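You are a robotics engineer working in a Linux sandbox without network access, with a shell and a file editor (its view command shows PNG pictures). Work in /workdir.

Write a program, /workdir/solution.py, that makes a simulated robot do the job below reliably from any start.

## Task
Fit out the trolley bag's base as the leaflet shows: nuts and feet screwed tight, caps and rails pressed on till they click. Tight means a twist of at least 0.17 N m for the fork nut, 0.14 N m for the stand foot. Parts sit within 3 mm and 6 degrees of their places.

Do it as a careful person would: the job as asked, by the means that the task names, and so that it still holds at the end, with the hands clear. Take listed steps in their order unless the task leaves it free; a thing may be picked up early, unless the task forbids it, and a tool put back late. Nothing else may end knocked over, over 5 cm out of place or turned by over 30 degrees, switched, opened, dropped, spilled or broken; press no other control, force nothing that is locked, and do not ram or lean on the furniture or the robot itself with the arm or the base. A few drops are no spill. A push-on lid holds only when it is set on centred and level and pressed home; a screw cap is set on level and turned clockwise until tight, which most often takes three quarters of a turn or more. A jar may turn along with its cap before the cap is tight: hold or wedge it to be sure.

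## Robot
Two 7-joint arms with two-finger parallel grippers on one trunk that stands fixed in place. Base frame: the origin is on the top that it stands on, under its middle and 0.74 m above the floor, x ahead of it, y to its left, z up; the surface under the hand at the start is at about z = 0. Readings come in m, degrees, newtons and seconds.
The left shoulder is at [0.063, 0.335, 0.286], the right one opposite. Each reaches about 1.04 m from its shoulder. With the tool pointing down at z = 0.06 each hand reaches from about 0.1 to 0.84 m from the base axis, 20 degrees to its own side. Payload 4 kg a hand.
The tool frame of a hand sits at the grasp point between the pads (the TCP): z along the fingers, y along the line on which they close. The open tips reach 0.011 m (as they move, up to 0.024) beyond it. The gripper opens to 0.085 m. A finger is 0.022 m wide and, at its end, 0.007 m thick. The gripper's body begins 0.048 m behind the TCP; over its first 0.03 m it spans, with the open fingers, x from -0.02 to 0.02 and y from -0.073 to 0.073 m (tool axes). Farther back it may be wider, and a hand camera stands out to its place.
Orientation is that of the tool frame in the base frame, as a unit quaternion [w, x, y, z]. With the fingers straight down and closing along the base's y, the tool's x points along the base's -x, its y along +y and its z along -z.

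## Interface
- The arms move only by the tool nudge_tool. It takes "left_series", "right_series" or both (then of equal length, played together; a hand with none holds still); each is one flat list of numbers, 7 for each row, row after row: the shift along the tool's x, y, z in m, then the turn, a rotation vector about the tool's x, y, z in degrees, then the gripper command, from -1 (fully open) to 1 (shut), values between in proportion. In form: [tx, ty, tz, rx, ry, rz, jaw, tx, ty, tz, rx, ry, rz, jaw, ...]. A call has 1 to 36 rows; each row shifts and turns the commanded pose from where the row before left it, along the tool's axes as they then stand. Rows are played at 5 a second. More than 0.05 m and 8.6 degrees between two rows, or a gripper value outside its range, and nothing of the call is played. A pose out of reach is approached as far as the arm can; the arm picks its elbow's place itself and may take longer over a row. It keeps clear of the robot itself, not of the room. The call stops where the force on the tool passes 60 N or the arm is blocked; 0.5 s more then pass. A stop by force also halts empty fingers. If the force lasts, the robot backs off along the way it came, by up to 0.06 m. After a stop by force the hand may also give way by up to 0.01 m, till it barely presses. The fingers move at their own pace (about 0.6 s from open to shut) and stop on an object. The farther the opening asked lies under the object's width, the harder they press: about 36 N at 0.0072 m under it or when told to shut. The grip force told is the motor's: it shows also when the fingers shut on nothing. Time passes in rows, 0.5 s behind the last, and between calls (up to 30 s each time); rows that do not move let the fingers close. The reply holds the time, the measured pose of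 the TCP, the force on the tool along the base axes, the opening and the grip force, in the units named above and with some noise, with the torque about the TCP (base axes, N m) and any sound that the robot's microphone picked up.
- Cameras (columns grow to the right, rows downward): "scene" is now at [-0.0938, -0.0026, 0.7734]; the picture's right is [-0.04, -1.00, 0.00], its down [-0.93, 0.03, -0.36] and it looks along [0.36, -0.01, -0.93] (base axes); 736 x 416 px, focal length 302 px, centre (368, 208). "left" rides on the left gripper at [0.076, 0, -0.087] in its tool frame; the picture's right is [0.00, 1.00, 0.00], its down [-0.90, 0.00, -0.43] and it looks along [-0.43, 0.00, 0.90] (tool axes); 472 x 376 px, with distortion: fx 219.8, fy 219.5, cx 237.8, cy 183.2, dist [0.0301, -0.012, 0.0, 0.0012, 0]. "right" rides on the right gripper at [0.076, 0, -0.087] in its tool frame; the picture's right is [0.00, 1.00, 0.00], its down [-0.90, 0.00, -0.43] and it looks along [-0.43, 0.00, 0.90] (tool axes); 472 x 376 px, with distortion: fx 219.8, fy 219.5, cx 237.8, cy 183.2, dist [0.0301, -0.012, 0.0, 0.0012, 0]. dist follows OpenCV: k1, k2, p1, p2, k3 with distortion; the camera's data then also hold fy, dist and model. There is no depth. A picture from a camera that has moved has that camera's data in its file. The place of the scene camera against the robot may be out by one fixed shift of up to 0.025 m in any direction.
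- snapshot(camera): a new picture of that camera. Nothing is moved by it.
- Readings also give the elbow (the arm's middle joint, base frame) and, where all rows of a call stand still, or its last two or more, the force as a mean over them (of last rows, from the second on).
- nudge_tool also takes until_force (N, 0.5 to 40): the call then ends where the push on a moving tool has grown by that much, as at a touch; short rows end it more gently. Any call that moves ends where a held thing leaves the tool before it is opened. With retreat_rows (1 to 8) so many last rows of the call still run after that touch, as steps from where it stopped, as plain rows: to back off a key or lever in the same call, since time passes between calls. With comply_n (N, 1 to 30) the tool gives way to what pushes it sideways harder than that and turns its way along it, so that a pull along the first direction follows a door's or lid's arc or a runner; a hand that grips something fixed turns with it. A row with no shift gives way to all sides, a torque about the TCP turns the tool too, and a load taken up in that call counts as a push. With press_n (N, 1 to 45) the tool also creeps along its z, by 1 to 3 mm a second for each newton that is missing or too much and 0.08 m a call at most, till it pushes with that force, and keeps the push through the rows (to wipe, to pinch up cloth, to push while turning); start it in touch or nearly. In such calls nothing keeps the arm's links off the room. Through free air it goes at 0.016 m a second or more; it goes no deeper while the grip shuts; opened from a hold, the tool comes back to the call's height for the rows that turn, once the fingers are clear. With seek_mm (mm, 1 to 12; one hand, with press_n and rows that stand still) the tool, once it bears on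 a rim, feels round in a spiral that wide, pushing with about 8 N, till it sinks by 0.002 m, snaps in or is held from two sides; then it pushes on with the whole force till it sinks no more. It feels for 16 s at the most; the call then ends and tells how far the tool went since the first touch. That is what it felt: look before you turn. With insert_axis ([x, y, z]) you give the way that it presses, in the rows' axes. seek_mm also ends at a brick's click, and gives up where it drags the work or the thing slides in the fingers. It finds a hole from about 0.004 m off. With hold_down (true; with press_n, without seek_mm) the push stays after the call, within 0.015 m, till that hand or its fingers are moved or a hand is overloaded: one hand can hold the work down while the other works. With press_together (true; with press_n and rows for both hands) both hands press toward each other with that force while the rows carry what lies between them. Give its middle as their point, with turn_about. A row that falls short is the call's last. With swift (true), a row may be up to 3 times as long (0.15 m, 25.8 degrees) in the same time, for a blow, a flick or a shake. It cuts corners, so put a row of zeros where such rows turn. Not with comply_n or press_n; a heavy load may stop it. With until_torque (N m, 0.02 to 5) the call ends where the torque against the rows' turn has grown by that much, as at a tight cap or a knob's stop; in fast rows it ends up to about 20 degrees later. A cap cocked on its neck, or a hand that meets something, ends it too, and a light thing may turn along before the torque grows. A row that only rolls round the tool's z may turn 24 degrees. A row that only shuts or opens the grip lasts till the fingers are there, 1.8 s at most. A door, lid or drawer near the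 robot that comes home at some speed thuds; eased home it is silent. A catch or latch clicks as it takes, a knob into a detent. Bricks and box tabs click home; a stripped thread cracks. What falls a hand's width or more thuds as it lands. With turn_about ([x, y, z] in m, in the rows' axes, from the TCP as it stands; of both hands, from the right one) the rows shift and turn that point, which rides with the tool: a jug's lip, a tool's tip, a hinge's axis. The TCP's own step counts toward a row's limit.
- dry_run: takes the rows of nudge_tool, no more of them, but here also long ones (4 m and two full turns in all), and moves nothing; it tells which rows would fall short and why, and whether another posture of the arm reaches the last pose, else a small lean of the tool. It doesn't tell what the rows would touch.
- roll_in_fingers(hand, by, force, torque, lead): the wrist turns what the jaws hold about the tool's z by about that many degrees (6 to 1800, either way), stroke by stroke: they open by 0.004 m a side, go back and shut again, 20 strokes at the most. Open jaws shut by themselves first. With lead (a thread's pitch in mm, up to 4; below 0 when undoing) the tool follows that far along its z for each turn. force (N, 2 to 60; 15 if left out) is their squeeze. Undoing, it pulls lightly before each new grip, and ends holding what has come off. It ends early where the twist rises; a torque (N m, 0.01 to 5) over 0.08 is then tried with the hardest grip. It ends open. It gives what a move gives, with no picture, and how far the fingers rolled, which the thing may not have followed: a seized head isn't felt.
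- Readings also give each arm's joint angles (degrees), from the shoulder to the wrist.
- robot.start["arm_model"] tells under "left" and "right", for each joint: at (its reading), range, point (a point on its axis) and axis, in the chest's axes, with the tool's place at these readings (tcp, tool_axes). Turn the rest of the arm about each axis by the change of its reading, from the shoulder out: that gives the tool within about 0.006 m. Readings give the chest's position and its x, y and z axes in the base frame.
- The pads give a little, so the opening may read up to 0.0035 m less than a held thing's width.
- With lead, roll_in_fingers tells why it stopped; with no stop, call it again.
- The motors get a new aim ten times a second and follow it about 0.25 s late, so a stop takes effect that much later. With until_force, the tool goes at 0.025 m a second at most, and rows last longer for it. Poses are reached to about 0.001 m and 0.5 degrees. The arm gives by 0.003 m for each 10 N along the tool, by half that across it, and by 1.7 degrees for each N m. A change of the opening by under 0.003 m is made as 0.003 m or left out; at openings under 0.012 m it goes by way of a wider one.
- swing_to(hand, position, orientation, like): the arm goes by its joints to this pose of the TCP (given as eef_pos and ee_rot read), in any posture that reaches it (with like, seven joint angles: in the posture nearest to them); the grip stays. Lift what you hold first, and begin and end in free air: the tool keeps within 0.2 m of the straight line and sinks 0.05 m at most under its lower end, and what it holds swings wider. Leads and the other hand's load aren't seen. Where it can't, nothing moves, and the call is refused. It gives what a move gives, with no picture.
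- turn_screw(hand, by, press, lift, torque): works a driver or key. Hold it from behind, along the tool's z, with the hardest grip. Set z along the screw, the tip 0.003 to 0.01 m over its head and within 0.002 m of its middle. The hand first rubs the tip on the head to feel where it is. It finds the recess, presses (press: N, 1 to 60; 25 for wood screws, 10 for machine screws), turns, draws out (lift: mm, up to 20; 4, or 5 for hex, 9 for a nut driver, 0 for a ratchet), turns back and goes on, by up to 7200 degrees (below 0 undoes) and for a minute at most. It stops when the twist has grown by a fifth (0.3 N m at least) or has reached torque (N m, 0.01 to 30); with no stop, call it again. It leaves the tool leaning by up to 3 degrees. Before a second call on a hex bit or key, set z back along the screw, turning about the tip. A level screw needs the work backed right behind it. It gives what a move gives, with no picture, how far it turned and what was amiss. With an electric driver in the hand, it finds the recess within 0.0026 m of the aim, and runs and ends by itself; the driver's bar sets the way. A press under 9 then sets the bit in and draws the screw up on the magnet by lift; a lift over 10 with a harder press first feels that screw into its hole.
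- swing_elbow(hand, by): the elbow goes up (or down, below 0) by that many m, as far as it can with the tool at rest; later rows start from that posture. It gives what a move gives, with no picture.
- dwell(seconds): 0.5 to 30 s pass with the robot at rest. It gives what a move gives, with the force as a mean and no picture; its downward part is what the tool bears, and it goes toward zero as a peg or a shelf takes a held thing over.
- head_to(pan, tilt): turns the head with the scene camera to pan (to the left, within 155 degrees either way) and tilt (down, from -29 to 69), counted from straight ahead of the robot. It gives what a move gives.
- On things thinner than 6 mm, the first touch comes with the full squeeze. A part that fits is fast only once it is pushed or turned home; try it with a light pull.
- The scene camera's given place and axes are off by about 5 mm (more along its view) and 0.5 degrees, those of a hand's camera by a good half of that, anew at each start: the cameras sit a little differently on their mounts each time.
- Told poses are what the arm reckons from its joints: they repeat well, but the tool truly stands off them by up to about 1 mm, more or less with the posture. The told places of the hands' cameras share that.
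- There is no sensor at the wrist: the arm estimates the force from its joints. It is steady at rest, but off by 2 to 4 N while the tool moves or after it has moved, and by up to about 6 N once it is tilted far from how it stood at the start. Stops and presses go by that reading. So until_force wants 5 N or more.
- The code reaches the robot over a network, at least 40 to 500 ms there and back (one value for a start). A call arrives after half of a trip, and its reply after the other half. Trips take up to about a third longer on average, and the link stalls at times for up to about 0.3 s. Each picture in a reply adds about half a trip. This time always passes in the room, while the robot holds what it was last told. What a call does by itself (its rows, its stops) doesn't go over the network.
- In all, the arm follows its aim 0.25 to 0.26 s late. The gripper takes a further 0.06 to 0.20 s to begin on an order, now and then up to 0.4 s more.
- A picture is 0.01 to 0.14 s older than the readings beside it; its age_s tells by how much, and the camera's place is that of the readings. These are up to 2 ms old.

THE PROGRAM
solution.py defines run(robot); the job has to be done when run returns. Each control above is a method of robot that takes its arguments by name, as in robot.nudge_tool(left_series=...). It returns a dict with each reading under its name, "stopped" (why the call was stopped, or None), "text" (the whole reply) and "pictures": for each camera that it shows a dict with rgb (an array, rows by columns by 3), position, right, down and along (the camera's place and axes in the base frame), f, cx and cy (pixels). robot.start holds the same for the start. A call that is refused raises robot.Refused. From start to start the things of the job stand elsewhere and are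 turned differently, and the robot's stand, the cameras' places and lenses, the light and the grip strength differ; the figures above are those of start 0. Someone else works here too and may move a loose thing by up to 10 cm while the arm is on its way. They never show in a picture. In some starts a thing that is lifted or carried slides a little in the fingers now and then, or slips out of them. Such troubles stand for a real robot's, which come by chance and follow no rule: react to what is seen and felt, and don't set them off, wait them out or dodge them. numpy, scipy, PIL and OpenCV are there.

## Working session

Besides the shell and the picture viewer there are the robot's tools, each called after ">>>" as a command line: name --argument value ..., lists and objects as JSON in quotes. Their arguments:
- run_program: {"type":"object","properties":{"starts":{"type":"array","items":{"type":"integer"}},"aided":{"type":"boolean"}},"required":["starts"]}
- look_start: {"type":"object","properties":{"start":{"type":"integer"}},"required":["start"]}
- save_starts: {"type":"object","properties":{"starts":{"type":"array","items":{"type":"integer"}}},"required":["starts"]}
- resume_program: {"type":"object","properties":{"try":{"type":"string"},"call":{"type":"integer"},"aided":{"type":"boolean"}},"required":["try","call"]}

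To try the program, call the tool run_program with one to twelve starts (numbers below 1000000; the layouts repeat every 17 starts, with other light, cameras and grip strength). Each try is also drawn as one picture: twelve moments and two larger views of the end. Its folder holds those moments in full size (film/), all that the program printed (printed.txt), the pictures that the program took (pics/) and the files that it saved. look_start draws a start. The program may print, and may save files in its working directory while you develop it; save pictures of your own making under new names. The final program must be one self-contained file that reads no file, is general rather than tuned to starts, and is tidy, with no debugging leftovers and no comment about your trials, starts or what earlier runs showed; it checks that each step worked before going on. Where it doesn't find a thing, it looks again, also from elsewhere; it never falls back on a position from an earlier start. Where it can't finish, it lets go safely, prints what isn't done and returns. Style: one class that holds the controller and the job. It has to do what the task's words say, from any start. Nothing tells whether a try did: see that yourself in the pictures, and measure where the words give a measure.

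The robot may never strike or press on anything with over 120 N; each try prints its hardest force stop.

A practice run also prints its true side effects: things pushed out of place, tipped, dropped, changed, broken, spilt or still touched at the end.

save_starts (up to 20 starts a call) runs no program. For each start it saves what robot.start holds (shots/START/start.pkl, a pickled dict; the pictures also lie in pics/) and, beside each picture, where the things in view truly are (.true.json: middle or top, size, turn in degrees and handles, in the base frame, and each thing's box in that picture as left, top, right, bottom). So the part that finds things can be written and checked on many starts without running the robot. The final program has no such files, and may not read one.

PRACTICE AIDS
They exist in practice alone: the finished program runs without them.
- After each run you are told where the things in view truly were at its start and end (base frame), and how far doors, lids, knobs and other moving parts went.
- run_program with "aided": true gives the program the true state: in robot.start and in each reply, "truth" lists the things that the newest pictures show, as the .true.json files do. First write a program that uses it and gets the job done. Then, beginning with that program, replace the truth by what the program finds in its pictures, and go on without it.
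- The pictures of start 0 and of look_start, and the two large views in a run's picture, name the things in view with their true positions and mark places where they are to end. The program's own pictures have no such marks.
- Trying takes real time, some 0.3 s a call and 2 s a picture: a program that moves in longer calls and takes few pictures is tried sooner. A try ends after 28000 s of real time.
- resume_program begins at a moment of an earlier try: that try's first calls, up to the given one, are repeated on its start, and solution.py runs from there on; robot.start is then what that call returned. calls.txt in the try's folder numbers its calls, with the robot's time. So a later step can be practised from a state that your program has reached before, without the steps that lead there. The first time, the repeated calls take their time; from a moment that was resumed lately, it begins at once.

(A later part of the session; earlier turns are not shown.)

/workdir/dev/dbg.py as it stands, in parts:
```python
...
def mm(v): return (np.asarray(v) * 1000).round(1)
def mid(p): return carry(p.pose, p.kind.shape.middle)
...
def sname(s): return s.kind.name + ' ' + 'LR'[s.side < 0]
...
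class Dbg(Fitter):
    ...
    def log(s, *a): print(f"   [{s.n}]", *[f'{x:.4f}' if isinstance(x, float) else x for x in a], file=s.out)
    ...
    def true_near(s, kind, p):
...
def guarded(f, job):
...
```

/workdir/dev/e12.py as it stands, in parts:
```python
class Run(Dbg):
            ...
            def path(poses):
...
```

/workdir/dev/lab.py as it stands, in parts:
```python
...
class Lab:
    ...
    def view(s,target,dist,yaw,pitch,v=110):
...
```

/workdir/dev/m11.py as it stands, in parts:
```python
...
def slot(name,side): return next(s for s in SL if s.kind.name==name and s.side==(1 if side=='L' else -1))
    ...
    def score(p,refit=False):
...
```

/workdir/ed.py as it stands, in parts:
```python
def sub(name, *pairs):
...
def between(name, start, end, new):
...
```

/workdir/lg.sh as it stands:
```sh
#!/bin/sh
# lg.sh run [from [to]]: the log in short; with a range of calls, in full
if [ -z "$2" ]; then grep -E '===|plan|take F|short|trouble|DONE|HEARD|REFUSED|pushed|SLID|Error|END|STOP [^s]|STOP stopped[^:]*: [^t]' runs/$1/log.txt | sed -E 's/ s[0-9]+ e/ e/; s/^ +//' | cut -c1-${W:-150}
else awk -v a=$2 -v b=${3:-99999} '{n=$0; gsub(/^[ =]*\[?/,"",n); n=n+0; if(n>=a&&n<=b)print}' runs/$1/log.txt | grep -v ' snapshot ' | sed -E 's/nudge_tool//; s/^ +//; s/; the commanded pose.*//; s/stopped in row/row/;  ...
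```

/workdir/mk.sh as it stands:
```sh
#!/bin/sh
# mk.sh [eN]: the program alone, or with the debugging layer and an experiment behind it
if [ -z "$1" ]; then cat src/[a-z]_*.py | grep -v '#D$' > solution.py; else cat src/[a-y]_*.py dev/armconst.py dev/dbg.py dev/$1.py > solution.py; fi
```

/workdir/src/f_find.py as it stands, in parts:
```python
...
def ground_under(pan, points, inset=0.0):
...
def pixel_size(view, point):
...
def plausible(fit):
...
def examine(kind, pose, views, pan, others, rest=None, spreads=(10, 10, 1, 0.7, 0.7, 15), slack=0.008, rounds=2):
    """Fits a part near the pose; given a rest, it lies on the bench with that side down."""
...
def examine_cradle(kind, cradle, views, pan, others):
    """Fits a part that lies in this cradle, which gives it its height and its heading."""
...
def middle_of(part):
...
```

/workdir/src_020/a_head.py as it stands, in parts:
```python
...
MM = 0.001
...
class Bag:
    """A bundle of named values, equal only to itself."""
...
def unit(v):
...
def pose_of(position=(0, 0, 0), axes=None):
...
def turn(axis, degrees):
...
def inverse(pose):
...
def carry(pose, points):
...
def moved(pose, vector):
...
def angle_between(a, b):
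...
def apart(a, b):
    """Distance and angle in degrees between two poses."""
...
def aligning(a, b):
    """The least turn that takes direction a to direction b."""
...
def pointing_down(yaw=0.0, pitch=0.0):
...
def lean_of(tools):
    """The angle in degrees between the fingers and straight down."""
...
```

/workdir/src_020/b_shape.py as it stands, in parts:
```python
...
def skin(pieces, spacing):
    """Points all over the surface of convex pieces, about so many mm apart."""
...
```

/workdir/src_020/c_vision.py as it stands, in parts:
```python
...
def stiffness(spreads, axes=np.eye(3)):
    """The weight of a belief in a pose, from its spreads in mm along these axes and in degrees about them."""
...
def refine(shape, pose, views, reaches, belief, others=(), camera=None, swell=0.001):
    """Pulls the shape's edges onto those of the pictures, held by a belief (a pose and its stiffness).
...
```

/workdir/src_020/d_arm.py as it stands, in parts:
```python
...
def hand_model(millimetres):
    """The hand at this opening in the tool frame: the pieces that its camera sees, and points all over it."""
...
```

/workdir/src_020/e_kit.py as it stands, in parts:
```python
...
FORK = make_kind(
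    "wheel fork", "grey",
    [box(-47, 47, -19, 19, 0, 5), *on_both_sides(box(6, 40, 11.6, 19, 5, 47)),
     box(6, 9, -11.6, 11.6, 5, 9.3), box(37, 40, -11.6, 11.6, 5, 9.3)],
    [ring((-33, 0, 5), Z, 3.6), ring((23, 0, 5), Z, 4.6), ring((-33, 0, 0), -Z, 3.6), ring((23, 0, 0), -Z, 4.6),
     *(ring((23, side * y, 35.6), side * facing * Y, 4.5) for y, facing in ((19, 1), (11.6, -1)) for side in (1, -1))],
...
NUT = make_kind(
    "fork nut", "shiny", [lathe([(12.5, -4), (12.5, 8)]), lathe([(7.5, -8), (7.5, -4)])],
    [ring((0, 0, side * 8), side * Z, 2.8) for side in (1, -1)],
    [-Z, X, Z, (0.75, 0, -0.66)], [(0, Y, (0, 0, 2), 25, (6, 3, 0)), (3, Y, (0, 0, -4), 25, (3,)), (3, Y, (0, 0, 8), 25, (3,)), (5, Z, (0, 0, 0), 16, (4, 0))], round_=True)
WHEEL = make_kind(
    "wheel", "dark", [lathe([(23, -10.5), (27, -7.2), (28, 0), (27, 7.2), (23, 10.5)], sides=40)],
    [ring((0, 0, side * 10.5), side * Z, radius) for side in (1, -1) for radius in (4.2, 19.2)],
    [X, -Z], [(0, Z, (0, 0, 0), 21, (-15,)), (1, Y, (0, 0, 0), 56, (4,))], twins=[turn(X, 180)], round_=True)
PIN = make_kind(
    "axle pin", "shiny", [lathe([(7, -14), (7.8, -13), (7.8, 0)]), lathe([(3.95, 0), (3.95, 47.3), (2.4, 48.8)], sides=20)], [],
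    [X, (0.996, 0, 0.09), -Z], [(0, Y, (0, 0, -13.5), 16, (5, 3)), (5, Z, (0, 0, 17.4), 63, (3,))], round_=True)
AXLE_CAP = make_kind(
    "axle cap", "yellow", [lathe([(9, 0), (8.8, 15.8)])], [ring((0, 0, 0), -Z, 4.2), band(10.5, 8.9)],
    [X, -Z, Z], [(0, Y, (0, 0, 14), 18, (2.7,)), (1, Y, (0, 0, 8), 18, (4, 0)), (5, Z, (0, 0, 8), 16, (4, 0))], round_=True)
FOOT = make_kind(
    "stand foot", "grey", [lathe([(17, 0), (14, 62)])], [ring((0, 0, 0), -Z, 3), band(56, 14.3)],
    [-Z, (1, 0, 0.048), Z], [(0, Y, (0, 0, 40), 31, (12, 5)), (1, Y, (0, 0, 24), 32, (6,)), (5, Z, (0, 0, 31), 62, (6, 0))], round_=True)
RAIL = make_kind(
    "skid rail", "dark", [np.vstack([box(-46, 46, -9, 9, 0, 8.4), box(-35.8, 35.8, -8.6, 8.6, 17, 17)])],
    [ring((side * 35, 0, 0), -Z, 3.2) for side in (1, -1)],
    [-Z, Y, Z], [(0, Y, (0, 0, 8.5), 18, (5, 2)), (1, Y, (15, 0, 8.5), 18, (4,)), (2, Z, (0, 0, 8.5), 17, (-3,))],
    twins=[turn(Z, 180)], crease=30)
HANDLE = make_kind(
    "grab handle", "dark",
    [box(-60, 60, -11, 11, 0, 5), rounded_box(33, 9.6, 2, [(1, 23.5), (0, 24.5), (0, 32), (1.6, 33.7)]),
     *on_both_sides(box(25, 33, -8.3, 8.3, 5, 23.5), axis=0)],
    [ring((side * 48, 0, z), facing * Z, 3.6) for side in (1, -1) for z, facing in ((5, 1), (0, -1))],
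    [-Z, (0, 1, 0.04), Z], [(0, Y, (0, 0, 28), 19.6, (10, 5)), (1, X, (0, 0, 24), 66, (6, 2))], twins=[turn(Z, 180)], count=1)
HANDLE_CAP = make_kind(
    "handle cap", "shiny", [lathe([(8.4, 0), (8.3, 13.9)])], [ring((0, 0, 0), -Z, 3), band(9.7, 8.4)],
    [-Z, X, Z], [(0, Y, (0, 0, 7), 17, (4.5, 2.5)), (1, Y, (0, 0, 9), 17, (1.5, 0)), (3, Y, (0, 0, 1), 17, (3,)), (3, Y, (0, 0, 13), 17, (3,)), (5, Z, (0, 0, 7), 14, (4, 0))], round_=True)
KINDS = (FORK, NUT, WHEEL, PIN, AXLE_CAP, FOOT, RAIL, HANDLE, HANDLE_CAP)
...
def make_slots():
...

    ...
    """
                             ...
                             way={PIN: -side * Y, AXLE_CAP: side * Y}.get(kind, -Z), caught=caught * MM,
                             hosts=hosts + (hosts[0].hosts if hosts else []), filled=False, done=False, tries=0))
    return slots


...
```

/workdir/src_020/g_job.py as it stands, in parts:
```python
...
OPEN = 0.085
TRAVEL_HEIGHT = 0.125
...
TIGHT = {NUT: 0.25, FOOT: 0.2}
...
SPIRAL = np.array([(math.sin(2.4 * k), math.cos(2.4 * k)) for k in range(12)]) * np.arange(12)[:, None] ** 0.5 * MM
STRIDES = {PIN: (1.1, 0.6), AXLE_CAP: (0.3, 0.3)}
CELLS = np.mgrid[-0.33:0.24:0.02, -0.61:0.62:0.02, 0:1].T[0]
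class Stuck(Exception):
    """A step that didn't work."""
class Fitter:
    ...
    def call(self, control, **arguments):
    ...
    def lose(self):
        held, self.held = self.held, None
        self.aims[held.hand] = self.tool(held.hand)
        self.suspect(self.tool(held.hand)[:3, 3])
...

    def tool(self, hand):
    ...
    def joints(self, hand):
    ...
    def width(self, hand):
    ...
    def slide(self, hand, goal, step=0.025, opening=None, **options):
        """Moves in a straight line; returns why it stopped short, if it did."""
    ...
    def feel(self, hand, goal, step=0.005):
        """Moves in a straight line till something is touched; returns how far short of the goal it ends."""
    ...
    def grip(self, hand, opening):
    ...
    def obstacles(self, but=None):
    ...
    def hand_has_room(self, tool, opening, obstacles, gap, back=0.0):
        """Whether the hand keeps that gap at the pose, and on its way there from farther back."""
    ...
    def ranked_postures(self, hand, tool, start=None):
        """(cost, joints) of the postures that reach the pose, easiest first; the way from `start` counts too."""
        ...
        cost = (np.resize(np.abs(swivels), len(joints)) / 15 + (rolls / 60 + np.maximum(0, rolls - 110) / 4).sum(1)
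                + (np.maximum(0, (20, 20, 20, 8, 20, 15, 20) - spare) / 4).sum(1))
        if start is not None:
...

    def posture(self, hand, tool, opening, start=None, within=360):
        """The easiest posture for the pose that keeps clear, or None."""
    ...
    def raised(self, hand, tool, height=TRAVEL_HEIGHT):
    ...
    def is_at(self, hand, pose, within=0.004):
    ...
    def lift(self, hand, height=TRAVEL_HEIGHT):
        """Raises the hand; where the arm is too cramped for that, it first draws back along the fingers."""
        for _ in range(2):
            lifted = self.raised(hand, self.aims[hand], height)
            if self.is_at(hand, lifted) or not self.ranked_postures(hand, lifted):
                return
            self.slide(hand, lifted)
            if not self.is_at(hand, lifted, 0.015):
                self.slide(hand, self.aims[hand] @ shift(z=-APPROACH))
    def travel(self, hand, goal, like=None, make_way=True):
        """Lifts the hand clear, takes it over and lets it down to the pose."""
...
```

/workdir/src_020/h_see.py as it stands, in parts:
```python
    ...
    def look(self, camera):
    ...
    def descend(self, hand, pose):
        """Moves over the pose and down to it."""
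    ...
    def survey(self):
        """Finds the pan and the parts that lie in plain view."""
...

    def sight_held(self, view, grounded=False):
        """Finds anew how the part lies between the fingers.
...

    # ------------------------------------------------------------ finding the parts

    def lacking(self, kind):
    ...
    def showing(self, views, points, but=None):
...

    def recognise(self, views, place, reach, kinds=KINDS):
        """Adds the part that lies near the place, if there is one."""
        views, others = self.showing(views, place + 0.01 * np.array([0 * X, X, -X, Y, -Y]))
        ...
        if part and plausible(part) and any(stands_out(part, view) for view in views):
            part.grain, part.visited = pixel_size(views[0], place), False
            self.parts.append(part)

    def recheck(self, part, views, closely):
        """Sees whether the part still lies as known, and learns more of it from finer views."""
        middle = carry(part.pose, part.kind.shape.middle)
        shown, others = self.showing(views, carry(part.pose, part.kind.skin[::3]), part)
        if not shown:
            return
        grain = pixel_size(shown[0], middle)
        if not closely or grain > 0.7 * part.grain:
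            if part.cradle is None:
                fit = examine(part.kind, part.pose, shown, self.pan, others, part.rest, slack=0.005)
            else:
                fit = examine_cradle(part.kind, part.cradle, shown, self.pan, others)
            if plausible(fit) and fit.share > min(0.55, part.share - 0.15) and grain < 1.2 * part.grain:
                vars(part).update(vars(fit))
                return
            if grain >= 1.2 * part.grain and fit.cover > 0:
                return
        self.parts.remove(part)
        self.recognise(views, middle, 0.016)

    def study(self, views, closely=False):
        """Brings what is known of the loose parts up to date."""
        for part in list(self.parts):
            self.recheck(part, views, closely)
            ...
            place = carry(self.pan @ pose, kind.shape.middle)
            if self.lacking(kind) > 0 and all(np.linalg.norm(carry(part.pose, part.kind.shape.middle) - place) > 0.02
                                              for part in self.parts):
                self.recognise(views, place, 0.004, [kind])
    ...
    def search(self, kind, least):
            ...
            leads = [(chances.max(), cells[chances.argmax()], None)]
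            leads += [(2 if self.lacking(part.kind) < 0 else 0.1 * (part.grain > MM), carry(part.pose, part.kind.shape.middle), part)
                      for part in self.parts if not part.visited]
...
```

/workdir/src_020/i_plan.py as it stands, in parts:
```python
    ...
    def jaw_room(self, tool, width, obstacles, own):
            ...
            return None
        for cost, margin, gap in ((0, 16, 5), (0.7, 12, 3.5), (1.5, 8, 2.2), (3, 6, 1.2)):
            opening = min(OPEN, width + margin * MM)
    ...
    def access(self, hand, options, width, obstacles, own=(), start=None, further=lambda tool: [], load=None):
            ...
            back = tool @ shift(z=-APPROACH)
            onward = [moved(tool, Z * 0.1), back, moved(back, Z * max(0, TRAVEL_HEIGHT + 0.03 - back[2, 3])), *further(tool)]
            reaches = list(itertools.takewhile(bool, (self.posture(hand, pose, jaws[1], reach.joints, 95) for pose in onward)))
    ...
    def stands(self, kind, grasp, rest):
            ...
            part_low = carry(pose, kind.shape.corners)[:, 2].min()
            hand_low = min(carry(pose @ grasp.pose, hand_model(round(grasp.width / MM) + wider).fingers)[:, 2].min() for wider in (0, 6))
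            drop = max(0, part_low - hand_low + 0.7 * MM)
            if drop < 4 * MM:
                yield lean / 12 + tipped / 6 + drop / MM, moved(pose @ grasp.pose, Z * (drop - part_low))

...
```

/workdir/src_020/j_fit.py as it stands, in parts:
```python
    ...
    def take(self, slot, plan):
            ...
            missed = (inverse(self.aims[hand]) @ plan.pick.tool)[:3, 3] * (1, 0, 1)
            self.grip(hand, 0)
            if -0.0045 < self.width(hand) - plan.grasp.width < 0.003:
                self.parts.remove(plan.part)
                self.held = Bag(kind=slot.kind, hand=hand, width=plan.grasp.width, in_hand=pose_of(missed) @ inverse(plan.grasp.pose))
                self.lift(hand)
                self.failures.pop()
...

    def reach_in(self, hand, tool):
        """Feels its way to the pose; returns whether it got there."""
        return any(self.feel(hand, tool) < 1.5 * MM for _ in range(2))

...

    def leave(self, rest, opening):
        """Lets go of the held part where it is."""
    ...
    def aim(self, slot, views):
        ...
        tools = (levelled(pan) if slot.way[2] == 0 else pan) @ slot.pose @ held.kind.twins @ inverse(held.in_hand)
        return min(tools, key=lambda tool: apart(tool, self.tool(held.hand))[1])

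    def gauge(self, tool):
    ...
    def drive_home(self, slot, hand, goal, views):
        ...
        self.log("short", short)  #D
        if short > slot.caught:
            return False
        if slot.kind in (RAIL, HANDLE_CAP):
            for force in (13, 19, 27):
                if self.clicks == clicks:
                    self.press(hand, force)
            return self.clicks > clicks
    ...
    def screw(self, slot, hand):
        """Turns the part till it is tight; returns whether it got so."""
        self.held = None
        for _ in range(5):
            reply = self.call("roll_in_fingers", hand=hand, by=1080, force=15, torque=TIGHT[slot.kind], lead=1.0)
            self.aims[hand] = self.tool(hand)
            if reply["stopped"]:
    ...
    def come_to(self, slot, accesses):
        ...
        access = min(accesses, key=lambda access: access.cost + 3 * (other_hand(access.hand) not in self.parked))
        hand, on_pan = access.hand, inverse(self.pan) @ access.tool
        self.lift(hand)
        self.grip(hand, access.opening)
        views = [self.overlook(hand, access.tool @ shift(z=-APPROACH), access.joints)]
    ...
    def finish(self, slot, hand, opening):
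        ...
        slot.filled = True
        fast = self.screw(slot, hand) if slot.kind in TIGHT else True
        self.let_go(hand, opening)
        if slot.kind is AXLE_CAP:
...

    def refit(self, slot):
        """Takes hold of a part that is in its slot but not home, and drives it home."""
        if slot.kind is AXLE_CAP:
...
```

```bash
cd /workdir && f() { W=170 ./lg.sh $1 $2 $3 | grep -v 'pan \|standoff\|held share'; }; f 020_start29 402 432; echo; f 020_start30 412 436
```

```text
402 t1136 roll_in_fingers {'by': 1080, 'force': 15, 'torque': 0.2, 'lead': 1.0} r[174.4 177.6  92.8] l0 y165 w47.3 F[ 0  0 -1] // fingers rolled: 900.0
403 t1191 roll_in_fingers {'by': 1080, 'force': 15, 'torque': 0.2, 'lead': 1.0} r[175.  177.5  93.3] l1 y-130 w46.8 F[ 1 -1  1] STOP the twist at the wrist rose to the to
404 t1192   r[175.  177.5  93.3] l1 y-130 w46.8 F[1 0 1]
405 t1193   r[174.9 177.9 148.6] l1 y-130 w46.8 F[ 0  2 -1]
[406] confirm 0.0000 True
[406] DONE stand foot L true-est [-0.6  0.9  0. ] yaw3.0 tilt0
=== [406] t1193 cpu102 stand foot R try 1
[406] plan right stand foot[207 436  41]z1.00 s5904 e0.70 g0.7 cost5.7 lean15 w31 open47 rest [-0. -0. -1.]
407 t1197   r[175.1 177.9 148.1] l1 y-130 w49.7 F[ 0  2 -1]
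408 t1204 swing_to  r[259.2 421.5 148.6] l15 y3 w49.7 F[ 1  1 -1] dq129 off2
410 t1205   r[209.8 418.9 148.9] l15 y3 w49.7 F[ 3  0 -1]
411 t1206   r[209.4 419.4 114.5] l15 y3 w49.7 F[ 0  2 -1]
[412] again right stand foot[207 435  40]z1.00 s3530 e0.77 g0.7 cost4.7 lean15 w31 open47 rest [-0. -0. -1.]
413 t1209   r[208.2 418.5 114. ] l15 y3 w46.8 F[ 0  2 -2]
414 t1212  {'until_force': 6} r[207.7 432.7  60.4] l15 y4 w46.8 F[0 0 0]
415 t1214   r[207.7 432.5  60.3] l15 y3 w31.7 F[ 0  0 -1]
[415] take True
[415] trouble the right hand finds no clear way
416 t1216  {'until_force': 6} r[207.9 433.2  60.5] l15 y3 w31.7 F[ 1  0 -1] H[ 0.9 -0.6  0.5]t0 STOP row 2: touch
417 t1217   r[206.9 432.2  60.2] l15 y3 w43.2 F[ 1  0 -1]
418 t1218   r[208.8 418.5 113.6] l15 y3 w43.2 F[ 0  0 -1]
419 t1219   r[208.5 418.7 113.2] l15 y3 w51.1 F[ 0  1 -1]
420 t1220   r[210.2 405.  166.9] l15 y3 w51.1 F[-1  0  0]
=== [420] t1220 cpu106 stand foot R try 2
[420] plan right stand foot[208 436  40]z1.00 s0 e1.00 ginf cost2.9 lean15 w31 open47 rest [-0. -0. -1.]
421 t1223   r[210.  405.  166.4] l15 y3 w51.1 F[-1  0  0]
422 t1225 swing_to  r[258.3 421.5 147.6] l15 y3 w51.1 F[ 2  2 -2] dq13 off3
424 t1226   r[209.2 418.1 147.9] l15 y3 w51.1 F[ 0  0 -2]
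425 t1227   r[209.  419.1 113.2] l15 y3 w51.1 F[ 1  2 -2]
[426]   - stand foot[208 436  40]z1.00 s1531 e0.76 ginf
[426]   + stand foot[208 435  40]z1.00 s3527 e0.77 g0.8 true-est [-0.6  0.6  0. ] yaw-147.0 tilt0
[426] again right stand foot[208 435  40]z1.00 s3527 e0.77 g0.8 cost4.7 lean15 w31 open47 rest [-0. -0. -1.]
427 t1230   r[208.3 418.7 113.5] l14 y1 w47.3 F[ 1  0 -3]
428 t1233  {'until_force': 6} r[208.  432.8  59.9] l14 y1 w47.3 F[ 0  1 -1]
429 t1234   r[207.9 432.7  60.2] l14 y1 w31.7 F[ 0  1 -1]
[429] take True
[429] trouble the right hand finds no clear way
430 t1236  {'until_force': 6} r[208.2 433.1  60.2] l15 y1 w31.7 F[ 0  1 -1] H[ 1.  -1.   0.2]t0 STOP row 2: touch
431 t1238   r[208.2 432.   60.1] l15 y1 w43.2 F[ 0  2 -1]
432 t1239   r[208.  418.7 112.4] l15 y1 w43.2 F[ 0  2 -3]

412 t1260  {'until_force': 6} l[ 307.4 -122.8   74.3] l1 y90 w16.7 F[0 0 1] H[ 1.7 -0.4  0.5]t90 STOP row 3: touch
[412] short 0.0088
413 t1261   l[ 307.6 -122.6   75.2] l1 y90 w16.7 F[0 1 1] H[ 1.9 -0.6  0.4]t90
414 t1262   l[ 309.  -121.5   75.1] l1 y90 w16.7 F[-1  0  1] H[ 2.3 -0.7  0.3]t90
415 t1264  {'until_force': 6} l[ 308.9 -122.    74.3] l1 y90 w16.7 F[0 1 1] H[ 2.2 -0.2  0.5]t90 STOP row 3: touch
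[415] short 0.0088
416 t1264   l[ 308.8 -121.8   75.1] l0 y90 w16.7 F[ 0  1 -1] H[ 1.9 -0.3  0.2]t90
417 t1265   l[ 306.7 -120.9   75.6] l0 y90 w16.7 F[ 0  1 -1] H[ 1.8 -0.2  0.7]t90
418 t1266  {'until_force': 6} l[ 306.8 -121.3   74. ] l0 y90 w16.7 F[1 0 1] H[ 1.9 -0.8  0.1]t90 STOP row 4: touch
[418] short 0.0085
419 t1267   l[ 306.5 -120.9   75.3] l0 y90 w16.7 F[1 0 0] H[ 1.6 -0.2  0.4]t90
420 t1268   l[ 307.6 -123.2   75.4] l0 y90 w16.7 F[0 0 0] H[2.7 0.1 0.5]t90
421 t1269  {'until_force': 6} l[ 307.7 -123.6   74.2] l0 y90 w16.7 F[0 0 2] H[ 1.8 -0.5  0.3]t90 STOP row 3: touch
[421] short 0.0088
422 t1270   l[ 308.1 -123.5   75.3] l1 y90 w16.7 F[1 0 0] H[ 2.4 -0.7  0.5]t90
423 t1271   l[ 308.9 -120.6   75.1] l1 y90 w16.7 F[ 1  0 -1] H[ 2.2 -0.6  0.3]t90
424 t1272  {'until_force': 6} l[ 309.2 -120.5   74.4] l1 y90 w16.7 F[1 0 0] H[ 2.5 -0.7  0.6]t90 STOP row 3: touch
[424] short 0.0089
425 t1273   l[ 308.  -120.6   75.1] l1 y90 w16.7 F[ 1  1 -1] H[ 2.2 -0.6  0.3]t91
426 t1274   l[ 305.8 -122.8   75.4] l0 y90 w16.7 F[ 1  1 -1] H[ 2.  -0.3  0.5]t91
427 t1275  {'until_force': 6} l[ 306.  -122.9   74.2] l0 y90 w16.7 F[2 1 1] H[ 2.1 -0.1  0.3]t90 STOP row 3: touch
[427] short 0.0088
428 t1276   l[ 305.8 -122.5   74.9] l0 y90 w16.7 F[2 1 0] H[ 1.9 -0.5 -0. ]t90
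429 t1277   l[ 310.1 -122.8   74.9] l0 y90 w16.7 F[0 1 0] H[ 2.2 -0.4 -0. ]t90
430 t1278  {'until_force': 6} l[ 310.3 -123.4   74. ] l0 y90 w16.7 F[0 1 0] H[2.4 0.2 0.1]t90 STOP row 3: touch
[430] short 0.0086
431 t1279   l[ 309.9 -122.6   74.9] l0 y90 w16.7 F[ 1  0 -1] H[ 2.  -0.6  0. ]t90
432 t1280   l[ 306.8 -119.7   75.4] l0 y90 w16.7 F[ 1  0 -1] H[ 1.9 -0.4  0.5]t90
433 t1281  {'until_force': 6} l[ 307.4 -120.4   74.1] l0 y90 w16.7 F[1 0 1] H[2.5 0.2 0.2]t90 STOP row 3: touch
[433] short 0.0086
434 t1282   l[ 306.9 -120.4   75.2] l1 y90 w16.7 F[ 1  0 -1] H[2.2 0.2 0.4]t91
435 t1283   l[ 306.9 -124.1   75.2] l1 y90 w16.7 F[1 1 0] H[ 2.2 -0.1  0.4]t91
436 t1284  {'until_force': 6} l[ 307.2 -124.3   74.3] l1 y90 w16.7 F[1 1 1] H[2.5 0.1 0.5]t91 STOP row 3: touch
[436] short 0.0089
```

```bash
cd /workdir && cat > /tmp/e1.py <<'EOF'
from ed import *
# rail pinches
sub('e', "[(0, Y, (0, 0, 8.5), 18, (5, 2)), (1, Y, (15, 0, 8.5), 18, (4,)), (2, Z, (0, 0, 8.5), 17, (-3,))]",
    "[(0, Y, (0, 0, 8.5), 18, (5, 2, -2)), (1, Y, (15, 0, 8.5), 18, (4,)), (2, Z, (0, 0, 8.5), 17, (-4,))]")
# postures, lifting
sub('g', """                + (np.maximum(0, (20, 20, 20, 8, 20, 15, 20) - spare) / 4).sum(1))""",
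    """                + (np.maximum(0, (20, 20, 20, 8, 20, 15, 20) - spare) / 4).sum(1) + 5 * (joints[:, 5] < 10))""",
    """        \"\"\"Raises the hand; where the arm is too cramped for that, it first draws back along the fingers.\"\"\"
        for _ in range(2):
            lifted = self.raised(hand, self.aims[hand], height)
            if self.is_at(hand, lifted) or not self.ranked_postures(hand, lifted):
                return
            self.slide(hand, lifted)
""", """        \"\"\"Raises the hand, drawing it in if the arm is at full stretch, or back along the fingers if it is cramped.\"\"\"
        for _ in range(2):
            above = self.raised(hand, self.aims[hand], height)
            inward = unit((self.arms[hand].shoulder - above[:3, 3]) * (1, 1, 0))
            lifted = next((pose for pose in (moved(above, inward * way) for way in (0, 0.02, 0.05))
                           if self.ranked_postures(hand, pose)), None)
            if lifted is None or self.is_at(hand, above):
                return
            self.slide(hand, lifted)
""")
sub('i', "onward = [moved(tool, Z * 0.1), back,", "onward = [moved(tool, Z * TRAVEL_HEIGHT), back,",
    "(1.5, 8, 2.2), (3, 6, 1.2)):", "(1.5, 8, 2.2), (3, 6, 1.2), (5, 4, 0.6)):",
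    "for wider in (0, 6))", "for wider in (0, 4))",
    """            if drop < 4 * MM:
                yield lean / 12 + tipped / 6 + drop / MM,""", """            if drop < (1.5 if tipped > 20 else 4) * MM:
                yield lean / 12 + tipped / 6 + drop / MM,""")
sub('h', """    def recognise(self, views, place, reach, kinds=KINDS):
        \"\"\"Adds the part that lies near the place, if there is one.\"\"\"""", """    def recognise(self, views, place, reach, kinds=KINDS):
        \"\"\"Adds the part that lies near the place, if there is one, and returns it.\"\"\"""",
"""            part.grain, part.visited = pixel_size(views[0], place), False
            self.parts.append(part)
""", """            part.grain, part.visited = pixel_size(views[0], place), False
            self.parts.append(part)
            return part
        return None
""")
between('h', "    def recheck(self", "    def study(self", '''    def recheck(self, part, views, closely):
        """Sees whether the part still lies as known, and learns more of it from finer views."""
        middle = middle_of(part)
        shown, others = self.showing(views, carry(part.pose, part.kind.skin[::3]), part)
        if not shown:
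            return
        grain = pixel_size(shown[0], middle)
        if part.cradle is None:
            fit = examine(part.kind, part.pose, shown, self.pan, others, part.rest, slack=0.005)
        else:
            fit = examine_cradle(part.kind, part.cradle, shown, self.pan, others)
        if not closely or grain > 0.7 * part.grain:
            if plausible(fit) and fit.share > min(0.55, part.share - 0.15) and grain < 1.2 * part.grain:
                vars(part).update(vars(fit))
                return
            if grain >= 1.2 * part.grain and fit.cover > 0:
                return
        self.parts.remove(part)
        found = self.recognise(views, middle, 0.016)
        if found and part.grain < np.inf and found.share < min(0.55, part.share - 0.1) and found.score < 1.15 * fit.score:
            self.parts[-1] = part

''')
between('h', "    def sight_held(self", "    # ------------------------------------------------------------ finding the parts", '''    def fit_held(self, view, guess, slides=(0, 3, -3, 6), tips=(0, 4, -4, 9, -9), grounded=False):
        """How the part lies between the fingers, sought from the guess after slides (mm) and tips (degrees).

        One picture doesn't tell its depth: a part on the ground is sought sideways, and a carried one downwards.
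        """
        kind, best = self.held.kind, None
        riding = [Bag(**{**vars(view), "pose": inverse(view.tool) @ view.pose, "blind": None, "matter": None})]
        fingers = [(hand_model(round(self.width(self.held.hand) / MM)).shape, np.eye(4))]
        axes = aligning(Z, unit(-view.tool[2, :3] * (1, 0, 1) + 1e-6 * Z)) @ turn(Y, 90 * grounded)
        hold, pivot = stiffness((0.08, 0.1, 0.5, 0.1, 0.4, 0.1), axes), carry(guess, kind.shape.middle) * Z
        for slid, tipped in itertools.product(slides, tips):
            start = pose_of(pivot + axes[:3, 2] * slid * MM) @ turn(Y, tipped) @ pose_of(-pivot) @ guess
            fit = refine(kind.shape, start, riding, (3, 2, 2), (start, hold), fingers, swell=0.5)
            distance, angle = apart(fit.pose, guess)
            fit.merit = fit.share - min(0.2, 0.018 * (distance / MM + angle))
            best = max(best or fit, fit, key=lambda fit: fit.merit)
            if best.merit > 0.75:
                break
        return best

    def sight_held(self, view, grounded=False):
        """Finds anew how the part lies between the fingers; if that is unclear, it may have slid far, or be another way up."""
        held, middle = self.held, self.held.kind.shape.middle
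        fits = [self.fit_held(view, held.in_hand, grounded=grounded)]
        if fits[0].share < 0.45 and not grounded:
            fits.append(self.fit_held(view, held.in_hand, range(0, 25, 4), range(-35, 36, 7)))
        if fits[0].share < 0.72 and not grounded:
            fits += [self.fit_held(view, held.in_hand @ pose_of(middle) @ turn(X, angle) @ pose_of(-middle))
                     for angle in LOOKALIKES.get(held.kind, ())]
        self.log("  held share", np.array([(fit.share, fit.merit) for fit in fits]).ravel(), fits[0].length)  #D
        best = max(fits, key=lambda fit: fit.merit)
        if best.share > (0.4 if best is fits[0] else 0.55):
            held.in_hand = best.pose

''')
sub('g', "STRIDES = {", "LOOKALIKES = {NUT: (180,), FOOT: (180,), RAIL: (90, 180, 270), HANDLE_CAP: (180,)}\nSTRIDES = {")
sub('h', """                    if self.lacking(kind) > 0""" if False else "np.linalg.norm(carry(part.pose, part.kind.shape.middle) - place) > 0.02\n                                              for part in self.parts):",
    "np.linalg.norm(middle_of(part) - place) > 0.02 for part in self.parts):",
    "(part.grain > MM), carry(part.pose, part.kind.shape.middle), part)", "(part.grain > MM), middle_of(part), part)")
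EOF
python3 /tmp/e1.py && grep -n "def set_down" -A 16 src/j_fit.py | head -5
```

```text
44:    def set_down(self, rests):
45-        """Sets the held part down in a free place, on the first of the rests that allows it."""
46-        held, hand = self.held, self.held.hand
47-        self.lift(hand)
48-        for rest in rests:
```

```bash
cd /workdir && cat > /tmp/e2.py <<'EOF'
from ed import *
sub('g', "LOOKALIKES = {NUT: (180,), FOOT: (180,), RAIL: (90, 180, 270), HANDLE_CAP: (180,)}", "LOOKALIKES = {NUT: (180,), FOOT: (180,), RAIL: (90, 180, 270)}")
sub('h', """        held, middle = self.held, self.held.kind.shape.middle
        fits = [""", """        held = self.held
        fits = [""",
"""            fits += [self.fit_held(view, held.in_hand @ pose_of(middle) @ turn(X, angle) @ pose_of(-middle))
                     for angle in LOOKALIKES.get(held.kind, ())]
""", """            fits += [self.fit_held(view, self.turned_over(angle)) for angle in LOOKALIKES.get(held.kind, ())]
""",
"""    def sight_held(self""", """    def turned_over(self, angle):
        middle = self.held.kind.shape.middle
        return self.held.in_hand @ pose_of(middle) @ turn(X, angle) @ pose_of(-middle)

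    def sight_held(self""")
between('j', "    def set_down(self", "    def leave(self", '''    def set_down(self, rests):
        """Sets the held part down in a free place, on the first of the rests that allows it."""
        held, hand = self.held, self.held.hand
        self.lift(hand)
        for _ in range(3):
            for rest in rests:
                if stage := self.staging(held.kind, hand, self.grasp_held(), rest, start=self.joints(hand)):
                    break
            else:
                break
            self.failures.append(stage.tool)
            self.travel(hand, self.raised(hand, stage.tool), stage.joints)
            planned = held.in_hand
            self.sight_held(self.look(hand))
            distance, angle = apart(planned, held.in_hand)
            if distance < 4 * MM and angle < 8:
                self.descend(hand, moved(stage.tool, Z * 0.025))
                self.reach_in(hand, moved(stage.tool, -Z * 0.002), 0.004)
                return self.leave(rest, stage.opening)
        raise Stuck(f"there is no room to set down the {held.kind.name}")

''')
sub('j', '''    def reach_in(self, hand, tool):
        """Feels its way to the pose; returns whether it got there."""
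        return any(self.feel(hand, tool) < 1.5 * MM for _ in range(2))''', '''    def reach_in(self, hand, tool, within=0.0015):
        """Feels its way to the pose; returns whether it got there."""
        return any(self.feel(hand, tool) < within for _ in range(2))''',
'''        return min(tools, key=lambda tool: apart(tool, self.tool(held.hand))[1])
''', '''        tool = min(tools, key=lambda tool: apart(tool, self.tool(held.hand))[1])
        if apart(tool, self.tool(held.hand))[1] > 15 or not self.hand_has_room(tool, held.width, self.obstacles(), -1.5 * MM):
            raise Stuck(f"the {held.kind.name} lies askew between the fingers")
        return tool
''',
'''        if short > slot.caught:
            return False
''', '''        if short > slot.caught:
            return False
        if slot.kind is NUT and self.held and short < 0.0025:
            self.held.in_hand = self.turned_over(180)
            raise Stuck("the fork nut is upside down and finds no thread")
''',
'''        """Turns the part till it is tight; returns whether it got so."""
        self.held = None
        for _ in range(5):
            reply = self.call("roll_in_fingers", hand=hand, by=1080, force=15, torque=TIGHT[slot.kind], lead=1.0)
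''', '''        """Turns the part till it is tight; returns whether it got so. A leaning hand only starts the thread."""
        self.held = None
        for angle in [1080] * 5 if lean_of(self.aims[hand]) < 2.5 else [270]:
            reply = self.call("roll_in_fingers", hand=hand, by=angle, force=15, torque=TIGHT[slot.kind], lead=1.0)
''',
'''        hand, on_pan = access.hand, inverse(self.pan) @ access.tool
''', '''        hand, on_pan = access.hand, inverse(self.pan) @ access.tool
        self.failures.append(access.tool)
''')
EOF
python3 /tmp/e2.py; grep -h "short" runs/020_*/log.txt -B0 | wc -l; for r in runs/020_*; do awk '/^===/{k=$5" "$6} /short/{if(k=="fork nut")printf "%s ", $3*1000}' $r/log.txt; echo; done | cut -c1-150; cat dev/t2.py | head -40; ls dev
```

```text
595
6.5 6.2 
6.2 6.9 
6.6 7.1 
7 7.7 
7.6 14.7 -1.2 -1.4 -1 5.9 -1.2 8.2 -1.8 
7 6.5 
5.9 5.7 
6.5 6.1 
5.9 6.1 
6.7 6.7 
7.1 15.7 15.2 15.3 14.9 15.1 14.8 15.3 3.8 -1.4 -2 -1.7 8.8 -1.3 0.1 -0.2 -1.9 
6.5 0.6 
import sys,os; sys.path[:0]=['/workdir','/workdir/dev']
import solution as S, mock
os.makedirs('/tmp/mk',exist_ok=True); os.chdir('/tmp/mk')
S.run(mock.Mock(S,int(sys.argv[1])))
armconst.py
base.py
cam.py
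dbg.py
e1.py
e10.py
e11.py
e12.py
e12a.py
e12b.py
e2.py
e3.py
e4.py
e5.py
e6.py
e7.py
e8.py
e9.py
full.py
k1.py
lab.py
m1.py
m10.py
m11.py
m12.py
m13.py
m14.py
m15.py
m16.py
m17.py
m2.py
m3.py
m4.py
m5.py
m6.py
m7.py
m8.py
m9.py
mkviews.py
mock.py
n1.py
n2.py
n3.py
n4.py
p1.py
p2.py
p3.py
p4.py
pall.sh
pp.py
q1.py
q2.py
q3.py
q4.py
q5.py
q6.py
q7.py
r1.py
r2.py
r3.py
r4.py
r5.py
r6.py
replay.py
s1.py
s2.py
s3.py
t1.py
t2.py
v1.py
v10.py
v2.py
v3.py
v4.py
v5.py
v6.py
v7.py
v8.py
v9.py
vis.py
```

```bash
cd /workdir && for r in 33 32; do awk '/^===/{k=$5" "$6} /short/{if(k=="fork nut")print}' runs/020_start$r/log.txt | sed -n '2p;9p'; done; grep -n "short 0.0006" -B12 -A8 runs/020_start33/log.txt | cut -c1-170 | head -40; grep -n "short 0.0038" -B9 -A6 runs/020_start32/log.txt | cut -c1-170 | head -40
```

```text
   [101] short 0.0006
   [124] short 0.0157
   [146] short 0.0038
183-   [94]   pan share 0.8516 749.5609
184-   [94]   pan [239.1  68.2  37.1] [ 0.06 -0.12  0.21]
185-95 t360 nudge_tool  l[244.3 176.1 148. ] l0 y-135 w40.8 F[-1  0 -2]
186-96 t361 nudge_tool  l[244.7 175.9 126.2] l0 y-135 w40.8 F[-1  1  0]
187-97 t0 snapshot {'camera': 'left'}
188-   [97]   pan share 0.8448 1473.1602
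189-   [97]   pan [239.1  68.3  37.2] [ 0.09 -0.14  0.22]
190-   [97]   standoff [0.81 0.84 0.83 0.77 0.35 0.4  0.39 0.38] 162.8173
191-98 t363 nudge_tool  l[244.8 176.  127.5] l0 y-135 w40.8 F[-1  1  0]
192-99 t366 nudge_tool {'until_force': 6} l[244.3 176.2  71.9] l0 y-135 w40.8 F[0 0 0]
193-100 t367 nudge_tool  l[244.6 176.7  72.1] l0 y-135 w24.5 F[1 2 0]
194-101 t368 nudge_tool {'until_force': 6} l[244.6 176.7  72.1] l0 y-135 w24.5 F[0 0 0] STOP stopped in row 1 (left hand): touch; the commanded pose now lies on the row's
195:   [101] short 0.0006
196-102 t412 roll_in_fingers {'by': 1080, 'force': 15, 'torque': 0.25, 'lead': 1.0} l[245.6 176.6  70.3] l0 y113 w37.2 F[-1  0  0] STOP the twist at the wrist rose to the
197-103 t413 nudge_tool  l[245.5 176.6  70.3] l0 y113 w41.3 F[-1  0  0]
198-104 t415 nudge_tool  l[245.5 176.6 125.6] l0 y113 w41.3 F[-1  1 -1]
199-105 t0 snapshot {'camera': 'left'}
200-   [105]   pan share 0.8678 664.6272
201-   [105]   pan [239.7  68.5  37.5] [-0.04  0.03  0.16]
202-   [105]   standoff [0.83 0.85 0.82 0.33 0.48 0.48 0.46 0.43] 84.9902
203-   [105] confirm 0.0003 True
269-140 t468 nudge_tool {'until_force': 6} r[246.6 -37.5  93.4] l0 y-120 w23.1 F[0 0 1] H[-0.8 -0.3 -1.3]t170 STOP stopped in row 3 (right hand): touch; the commanded pos
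270-   [140] short 0.0148
271-141 t469 nudge_tool  r[246.4 -37.4  96.6] l0 y-120 w23.1 F[0 1 0] H[-0.4 -0.1 -1.1]t170
272-142 t470 nudge_tool  r[245.5 -37.9  96. ] l0 y-120 w23.1 F[1 1 1] H[-0.7 -0.5 -1.7]t170
273-143 t471 nudge_tool {'until_force': 6} r[245.2 -37.7  93.9] l0 y-120 w23.1 F[0 0 3] H[-1.3  0.  -1.8]t170 STOP stopped in row 3 (right hand): touch; the commanded pos
274-   [143] short 0.0153
275-144 t472 nudge_tool  r[244.7 -38.   96. ] l0 y-120 w23.1 F[0 0 0] H[-1.  -0.5 -1.7]t170
276-145 t473 nudge_tool  r[246.4 -39.4  96. ] l0 y-120 w23.1 F[-1  1  0] H[-0.6 -0.3 -1.7]t171
277-146 t475 nudge_tool {'until_force': 6} r[246.3 -38.6  82.4] l0 y-120 w23.1 F[0 2 0] H[-0.6 -0.5 -1.3]t172 STOP stopped in row 7 (right hand): touch; the commanded pos
278:   [146] short 0.0038
279-147 t494 roll_in_fingers {'by': 1080, 'force': 15, 'torque': 0.25, 'lead': 1.0} r[245.6 -38.4  80. ] l0 y-70 w14.3 F[0 1 2] STOP the grip shut on nothing // fingers r
280-148 t495 nudge_tool  r[245.6 -38.4  79.9] l0 y-70 w41.5 F[0 1 2]
281-149 t497 nudge_tool  r[245.3 -38.5 136. ] l0 y-70 w41.5 F[1 0 0]
282-150 t0 snapshot {'camera': 'right'}
283-   [150]   pan share 0.8702 795.4120
284-   [150]   pan [239.6  69.5  36.8] [-0.14  0.   -0.03]
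```

```bash
cd /workdir && cat > /tmp/e3.py <<'EOF'
from ed import *
sub('j', "self.held and short < 0.0025:", "self.held and short < 0.004:",
'''        fast = self.screw(slot, hand) if slot.kind in TIGHT else True
''', '''        fast = slot.kind not in TIGHT or self.screw(slot, hand)
        slot.idle_runs += not fast
''',
'''        """Takes hold of a part that is in its slot but not home, and drives it home."""''',
'''        """Takes hold of a part that is in its slot but not home, and drives it home; one that never gets tight comes off."""''',
'''            self.grip(hand, 0)
            if self.drive_home(slot, hand, access.tool, views) or gap < MM:
''', '''            self.grip(hand, 0)
            if slot.idle_runs > 1 and self.width(hand) > 0.01:
                self.pull_off(slot, hand, inverse(access.tool) @ pan @ slot.pose)
            if self.drive_home(slot, hand, access.tool, views) or gap < MM:
''',
'''    def refit(self, slot):
''', '''    def pull_off(self, slot, hand, in_hand):
        """Tries the gripped part with a light pull, and keeps it in the hand if it comes."""
        slot.idle_runs = 0
        if self.feel(hand, self.before(slot, self.aims[hand])) < 0.003:
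            slot.filled = False
            self.held = Bag(kind=slot.kind, hand=hand, width=self.width(hand), in_hand=in_hand)
            raise Stuck(f"the {slot.kind.name} finds no thread")

    def refit(self, slot):
''')
sub('e', "filled=False, done=False, tries=0))", "filled=False, done=False, tries=0, idle_runs=0))")
EOF
python3 /tmp/e3.py; f() { W=170 ./lg.sh $1 $2 $3 | grep -v 'pan \|standoff\|held share'; }; f 020_start33 80 93; ./mk.sh full; export OMP_NUM_THREADS=1 OPENBLAS_NUM_THREADS=1; cat dev/mock.py | head -70; timeout 500 python3 dev/t2.py 1
```

```text
[80]   SLID [0.  0.1 0.3] [ 0.   -4.19  0.  ] true-est [ 1.2  0.1 -1.3] yaw157.0 tilt5
81 t203   l[247.  178.7 153.3] l4 y135 w23.2 F[-1  0 -1] H[-1.1 -0.5  0.9]t1
82 t204   l[245.9 178.6  92.9] l4 y135 w23.2 F[ 0  0 -1] H[-1.3 -0.5  1.5]t1
[83]   held [-0.   0.   0.2] [ 0.   -0.16  0.  ] true-est [ 1.3  0.5 -1.4] yaw157.0 tilt1
[83] aim [246.62 178.99  71.89]
84 t206   l[246.3 179.6  89.6] l4 y135 w23.2 F[1 0 0] H[-1.  -0.2  1.1]t1
85 t208  {'until_force': 6} l[246.1 178.9  78.4] l4 y135 w23.2 F[0 0 1] H[-0.9 -0.6  0.9]t0 STOP row 6: touch
[85] short 0.0065
86 t270 roll_in_fingers {'by': 1080, 'force': 15, 'torque': 0.25, 'lead': 1.0} l[248.  180.2  80. ] l4 y-25 w35.2 F[-1  1 -1] // fingers rolled: 880.0
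87 t350 roll_in_fingers {'by': 1080, 'force': 15, 'torque': 0.25, 'lead': 1.0} l[247.3 180.3  84.7] l4 y140 w0.0 F[-1  2 -1] STOP the grip shut on nothing // fingers roll
88 t351   l[247.3 180.3  84.7] l4 y140 w40.8 F[ 0  0 -1]
89 t352   l[249.8 182.8 139.5] l4 y140 w40.8 F[ 0  0 -1]
[90] confirm 0.0005 False
[90] NOT DONE fork nut L true-est [-0.   0.2  1. ] yaw-78.0 tilt0
=== [90] t352 cpu30 fork nut L try 2
91 t354   l[249.6 182.8 149.2] l4 y140 w40.8 F[ 0  1 -2]
92 t354   l[249.4 182.7 149. ] l4 y140 w40.8 F[ 0  1 -2]
93 t359 swing_to  l[280.3 212.4 147.1] l0 y-135 w40.8 F[-1  2 -2] dq80 off3
"""A kinematic stand-in for the robot, for finding plain bugs offline."""
import pickle,json,numpy as np
class Mock:
    class Refused(Exception): pass
    def __init__(s,S,start):
        s.S=S; s.start=pickle.load(open(f'/workdir/shots/{start}/start.pkl','rb')); s.st={k:v for k,v in s.start.items() if k not in('pictures',)}
        s.arm={h:S.make_arm(s.start['arm_model'][h],s.start['chest position']) for h in S.HANDS}
        s.truth=list({(t['name'],tuple(t['centre'])):t for c in('scene','left','right') for t in json.load(open(f'/workdir/shots/{start}/pics/000_{c}.true.json'))['things']}.values())
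        s.calls=0
    def pose(s,h): return s.S.pose_of(s.st[h+'_eef_pos'],s.S.Rotation.from_quat(np.roll(s.st[h+'_ee_rot'],-1)).as_matrix())
    def put(s,h,T,near):
        Q=s.S.postures(s.arm[h],T,np.arange(-100,101,2.5))[0]; L=s.arm[h].limits
        Q=Q[((Q>L[:,0])&(Q<L[:,1])).all(1)] if len(Q) else Q
        if not len(Q): print('MOCK: unreachable',h,T[:3,3]); return False
        q=Q[((Q-near)**2).sum(1).argmin()]
        s.st[h+'_eef_pos']=T[:3,3].tolist(); s.st[h+'_ee_rot']=np.roll(s.S.Rotation.from_matrix(T[:3,:3]).as_quat(),1).tolist(); s.st[h+'_joint angles']=q.tolist(); return True
    def reply(s,dt,**k):
        s.calls+=1; s.st['time_s']+=dt+0.3; return {**s.st,'stopped':None,'text':'','pictures':{},**k}
    def swing_to(s,hand,position,orientation,like):
        d=np.abs(np.array(like)-s.st[hand+'_joint angles']).max()
        s.put(hand,s.S.pose_of(position,s.S.Rotation.from_quat(np.roll(orientation,-1)).as_matrix()),np.array(like)); return s.reply(1+d/25)
    def nudge_tool(s,left_series=None,right_series=None,**k):
        h='left' if left_series else 'right'; rows=np.array(left_series or right_series).reshape(-1,7); assert len(rows)<=36
        for r in rows:
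            assert np.linalg.norm(r[:3])<=0.05 and np.linalg.norm(r[3:6])<=(8.6 if np.abs(r[[3,4]]).max()>1e-9 else 24) and abs(r[6])<=1,r
            q=np.array(s.st[h+'_joint angles'])
            if s.put(h,s.pose(h)@s.S.pose_of(r[:3],s.S.rotation(np.radians(r[3:6]))),q) and np.abs(q-s.st[h+'_joint angles']).max()>60: print('MOCK: jump',h,q.round(),np.round(s.st[h+'_joint angles']))
            s.st[h+'_gripper_width']=(1-r[6])/2*0.085
        return s.reply(0.2*len(rows)+0.5)
    def snapshot(s,camera): return s.reply(0.1,pictures={camera:dict(s.start['pictures'][camera])},truth=s.truth)
----------------- 48
```

```bash
cd /workdir && cat > dev/tort.py <<'EOF'
class Tort(Dbg):
    spare = None
    def off_limits(s, part): return s.spare is not None and np.linalg.norm((mid(part) - s.spare)[:2]) < 0.015
    def plan_direct(s, slot, part, hand, near): return [] if s.off_limits(part) else super().plan_direct(slot, part, hand, near)
    def plan_staged(s, part, hand, rest, near): return [] if s.off_limits(part) else super().plan_staged(part, hand, rest, near)
    def mount(s, slot):
        h = s.held; hand = h.hand; s.lift(hand); s.sight_held(s.look(hand)); P = s.tool(hand) @ h.in_hand
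        s.log('READY', sname(slot), 'tries', slot.tries, f't{s.state["time_s"] - s.t0:.0f}', f'believed tilt {angle_between(P[:3, 2], Z):.0f}', s.true_near(h.kind, carry(P, h.kind.shape.middle)))
        s.score.append(slot.tries); slot.tries = 0; s.ready = True
        twins = [mid(p) for p in s.parts if p.kind is h.kind]; s.spare = twins[0] if twins else None
        s.drops -= 1
        if s.drops < 0: return s.set_down(h.kind.rests)
        for _ in range(300):
            place = carry(s.pan, (s.rng.uniform(-0.1, 0.17), s.rng.uniform(-0.3, 0.3), 0)); place[2] = ground_under(s.pan, [place])[0]
            rail = h.kind is RAIL
            tool = pose_of(place) @ pointing_down(s.rng.uniform(0, 360)) @ turn(X if rail else turn(Z, s.rng.uniform(0, 360))[:3, 0], s.rng.uniform(*(52, 62) if rail else (0, 60)))
            tool = s.raised(hand, tool, place[2] + s.rng.uniform(0.03, 0.05 if rail else 0.1))
            reach = s.hand_has_room(tool, 0.06, s.obstacles(), 0.015) and s.posture(hand, tool, 0.06, s.joints(hand))
            if reach and reach.cost < 9 and s.posture(hand, s.raised(hand, tool), 0.06, reach.joints, 60): break
        s.travel(hand, tool, reach.joints); s.held = None; s.grip(hand, min(OPEN, h.width + 0.025)); s.suspect(tool[:3, 3]); s.log('DROPPED', mm(tool[:3, 3])); s.t0 = s.state['time_s']
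    def job(s):
        n = int(re.search(r'start(\d+)', os.getcwd())[1]) if re.search(r'start(\d+)', os.getcwd()) else int(abs(s.robot.start['left_eef_pos'][0]) * 1e4)
        s.rng = np.random.default_rng(n); s.score = []; s.survey()
        rest = [FORK, WHEEL, PIN, AXLE_CAP, FOOT, HANDLE, HANDLE_CAP]; s.rng.shuffle(rest)
        for kind in [RAIL, NUT] + rest:
            slot = next(x for x in s.slots if x.kind is kind); s.drops = 2 if kind in (RAIL, NUT) else 1; s.spare = None; s.t0 = s.state['time_s']
            while s.drops >= 0:
                if os.path.exists('/workdir/stop') or s.state['time_s'] > LIMIT: return
                slot.tries += 1
                if slot.tries > 8: s.log('GAVE UP', sname(slot)); s.score.append(99); break
                try: s.attempt(slot)
                except Stuck as t: s.log('trouble', t); s.make_safe()
LIMIT = 1400
def run(robot):
    f = Tort(robot); guarded(f, f.job); print(f.score)
EOF
./mk.sh tort; python3 -c "import solution"; cat bad.py; head -c 600 runs/020_start18/printed.txt; ls runs/020_start18 | head -8
```

```text
"""bad.py runprefix [kind]: one line for each attempt of slots that took more than one"""
import sys,glob,re,collections
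for d in sorted(glob.glob(f'/workdir/runs/{sys.argv[1]}*'),key=lambda d:int(d.split('start')[1])):
    try: L=open(d+'/log.txt').read()
    except Exception: continue
    A=collections.OrderedDict()
    for blk in L.split('=== ')[1:]:
        m=re.match(r'\[(\d+)\] t(\d+) cpu\d+ (.*) try',blk); ev=[]
        for l in blk.split('\n')[1:]:
            if p:=re.search(r'plan (l|r)\w+ .*lean(\d+) .*rest (.*)',l): ev.append(p[1]+(p[2] if int(p[2])>3 else '')+('' if p[3]=='None' else ' stage'))
            elif 'plan None' in l: ev.append('noplan')
            elif 'take False' in l: ev.append('notake')
            elif p:=re.search(r'short (\S+)',l): ev.append(f's{float(p[1])*1000:.0f}')
            elif p:=re.search(r'trouble (.*)',l): ev.append('T:'+re.sub(r'^the \w+ \w+ ','',p[1])[:22])
            elif p:=re.search(r'confirm (\S+) (\S+)',l): ev.append('c'+(f'{float(p[1])*1000:.0f}' if p[1]!='None' else 'N')+('' if p[2]=='True' else '!fast'))
            elif 'SLID' in l: ev.append('slid')
            elif 'HEARD' in l: ev.append(l.split('HEARD: ')[1].split()[0].lower())
            elif 'NOT DONE' in l: ev.append('NO')
            elif 'REFUSED' in l: ev.append('refused')
            elif 'Error' in l: ev.append(l[:60])
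            elif re.search(r'STOP (?!the twist|stopped in row \d+ \(\w+ hand\): touch)',l): ev.append('STOP')
        A.setdefault(m[3],[]).append(f'[{m[1]}]'+' '.join(ev))
    out=[f'   {k}: '+' '.join(v) for k,v in A.items() if (len(sys.argv)>2 and sys.argv[2] in k) or (len(sys.argv)==2 and (re.search(r'T:|NO|notake|noplan|STOP|Error|thud|crack|refused',' '.join(v)) or len(re.findall(r' s-?\d',' '.join(v)))>1))]
    if out: print(d.split('/')[-1]); print('\n'.join(out))
+++++++++++++++++ 1442
calls.txt
film
film.png
log.txt
pics
printed.txt
solution.py
start.pkl
```

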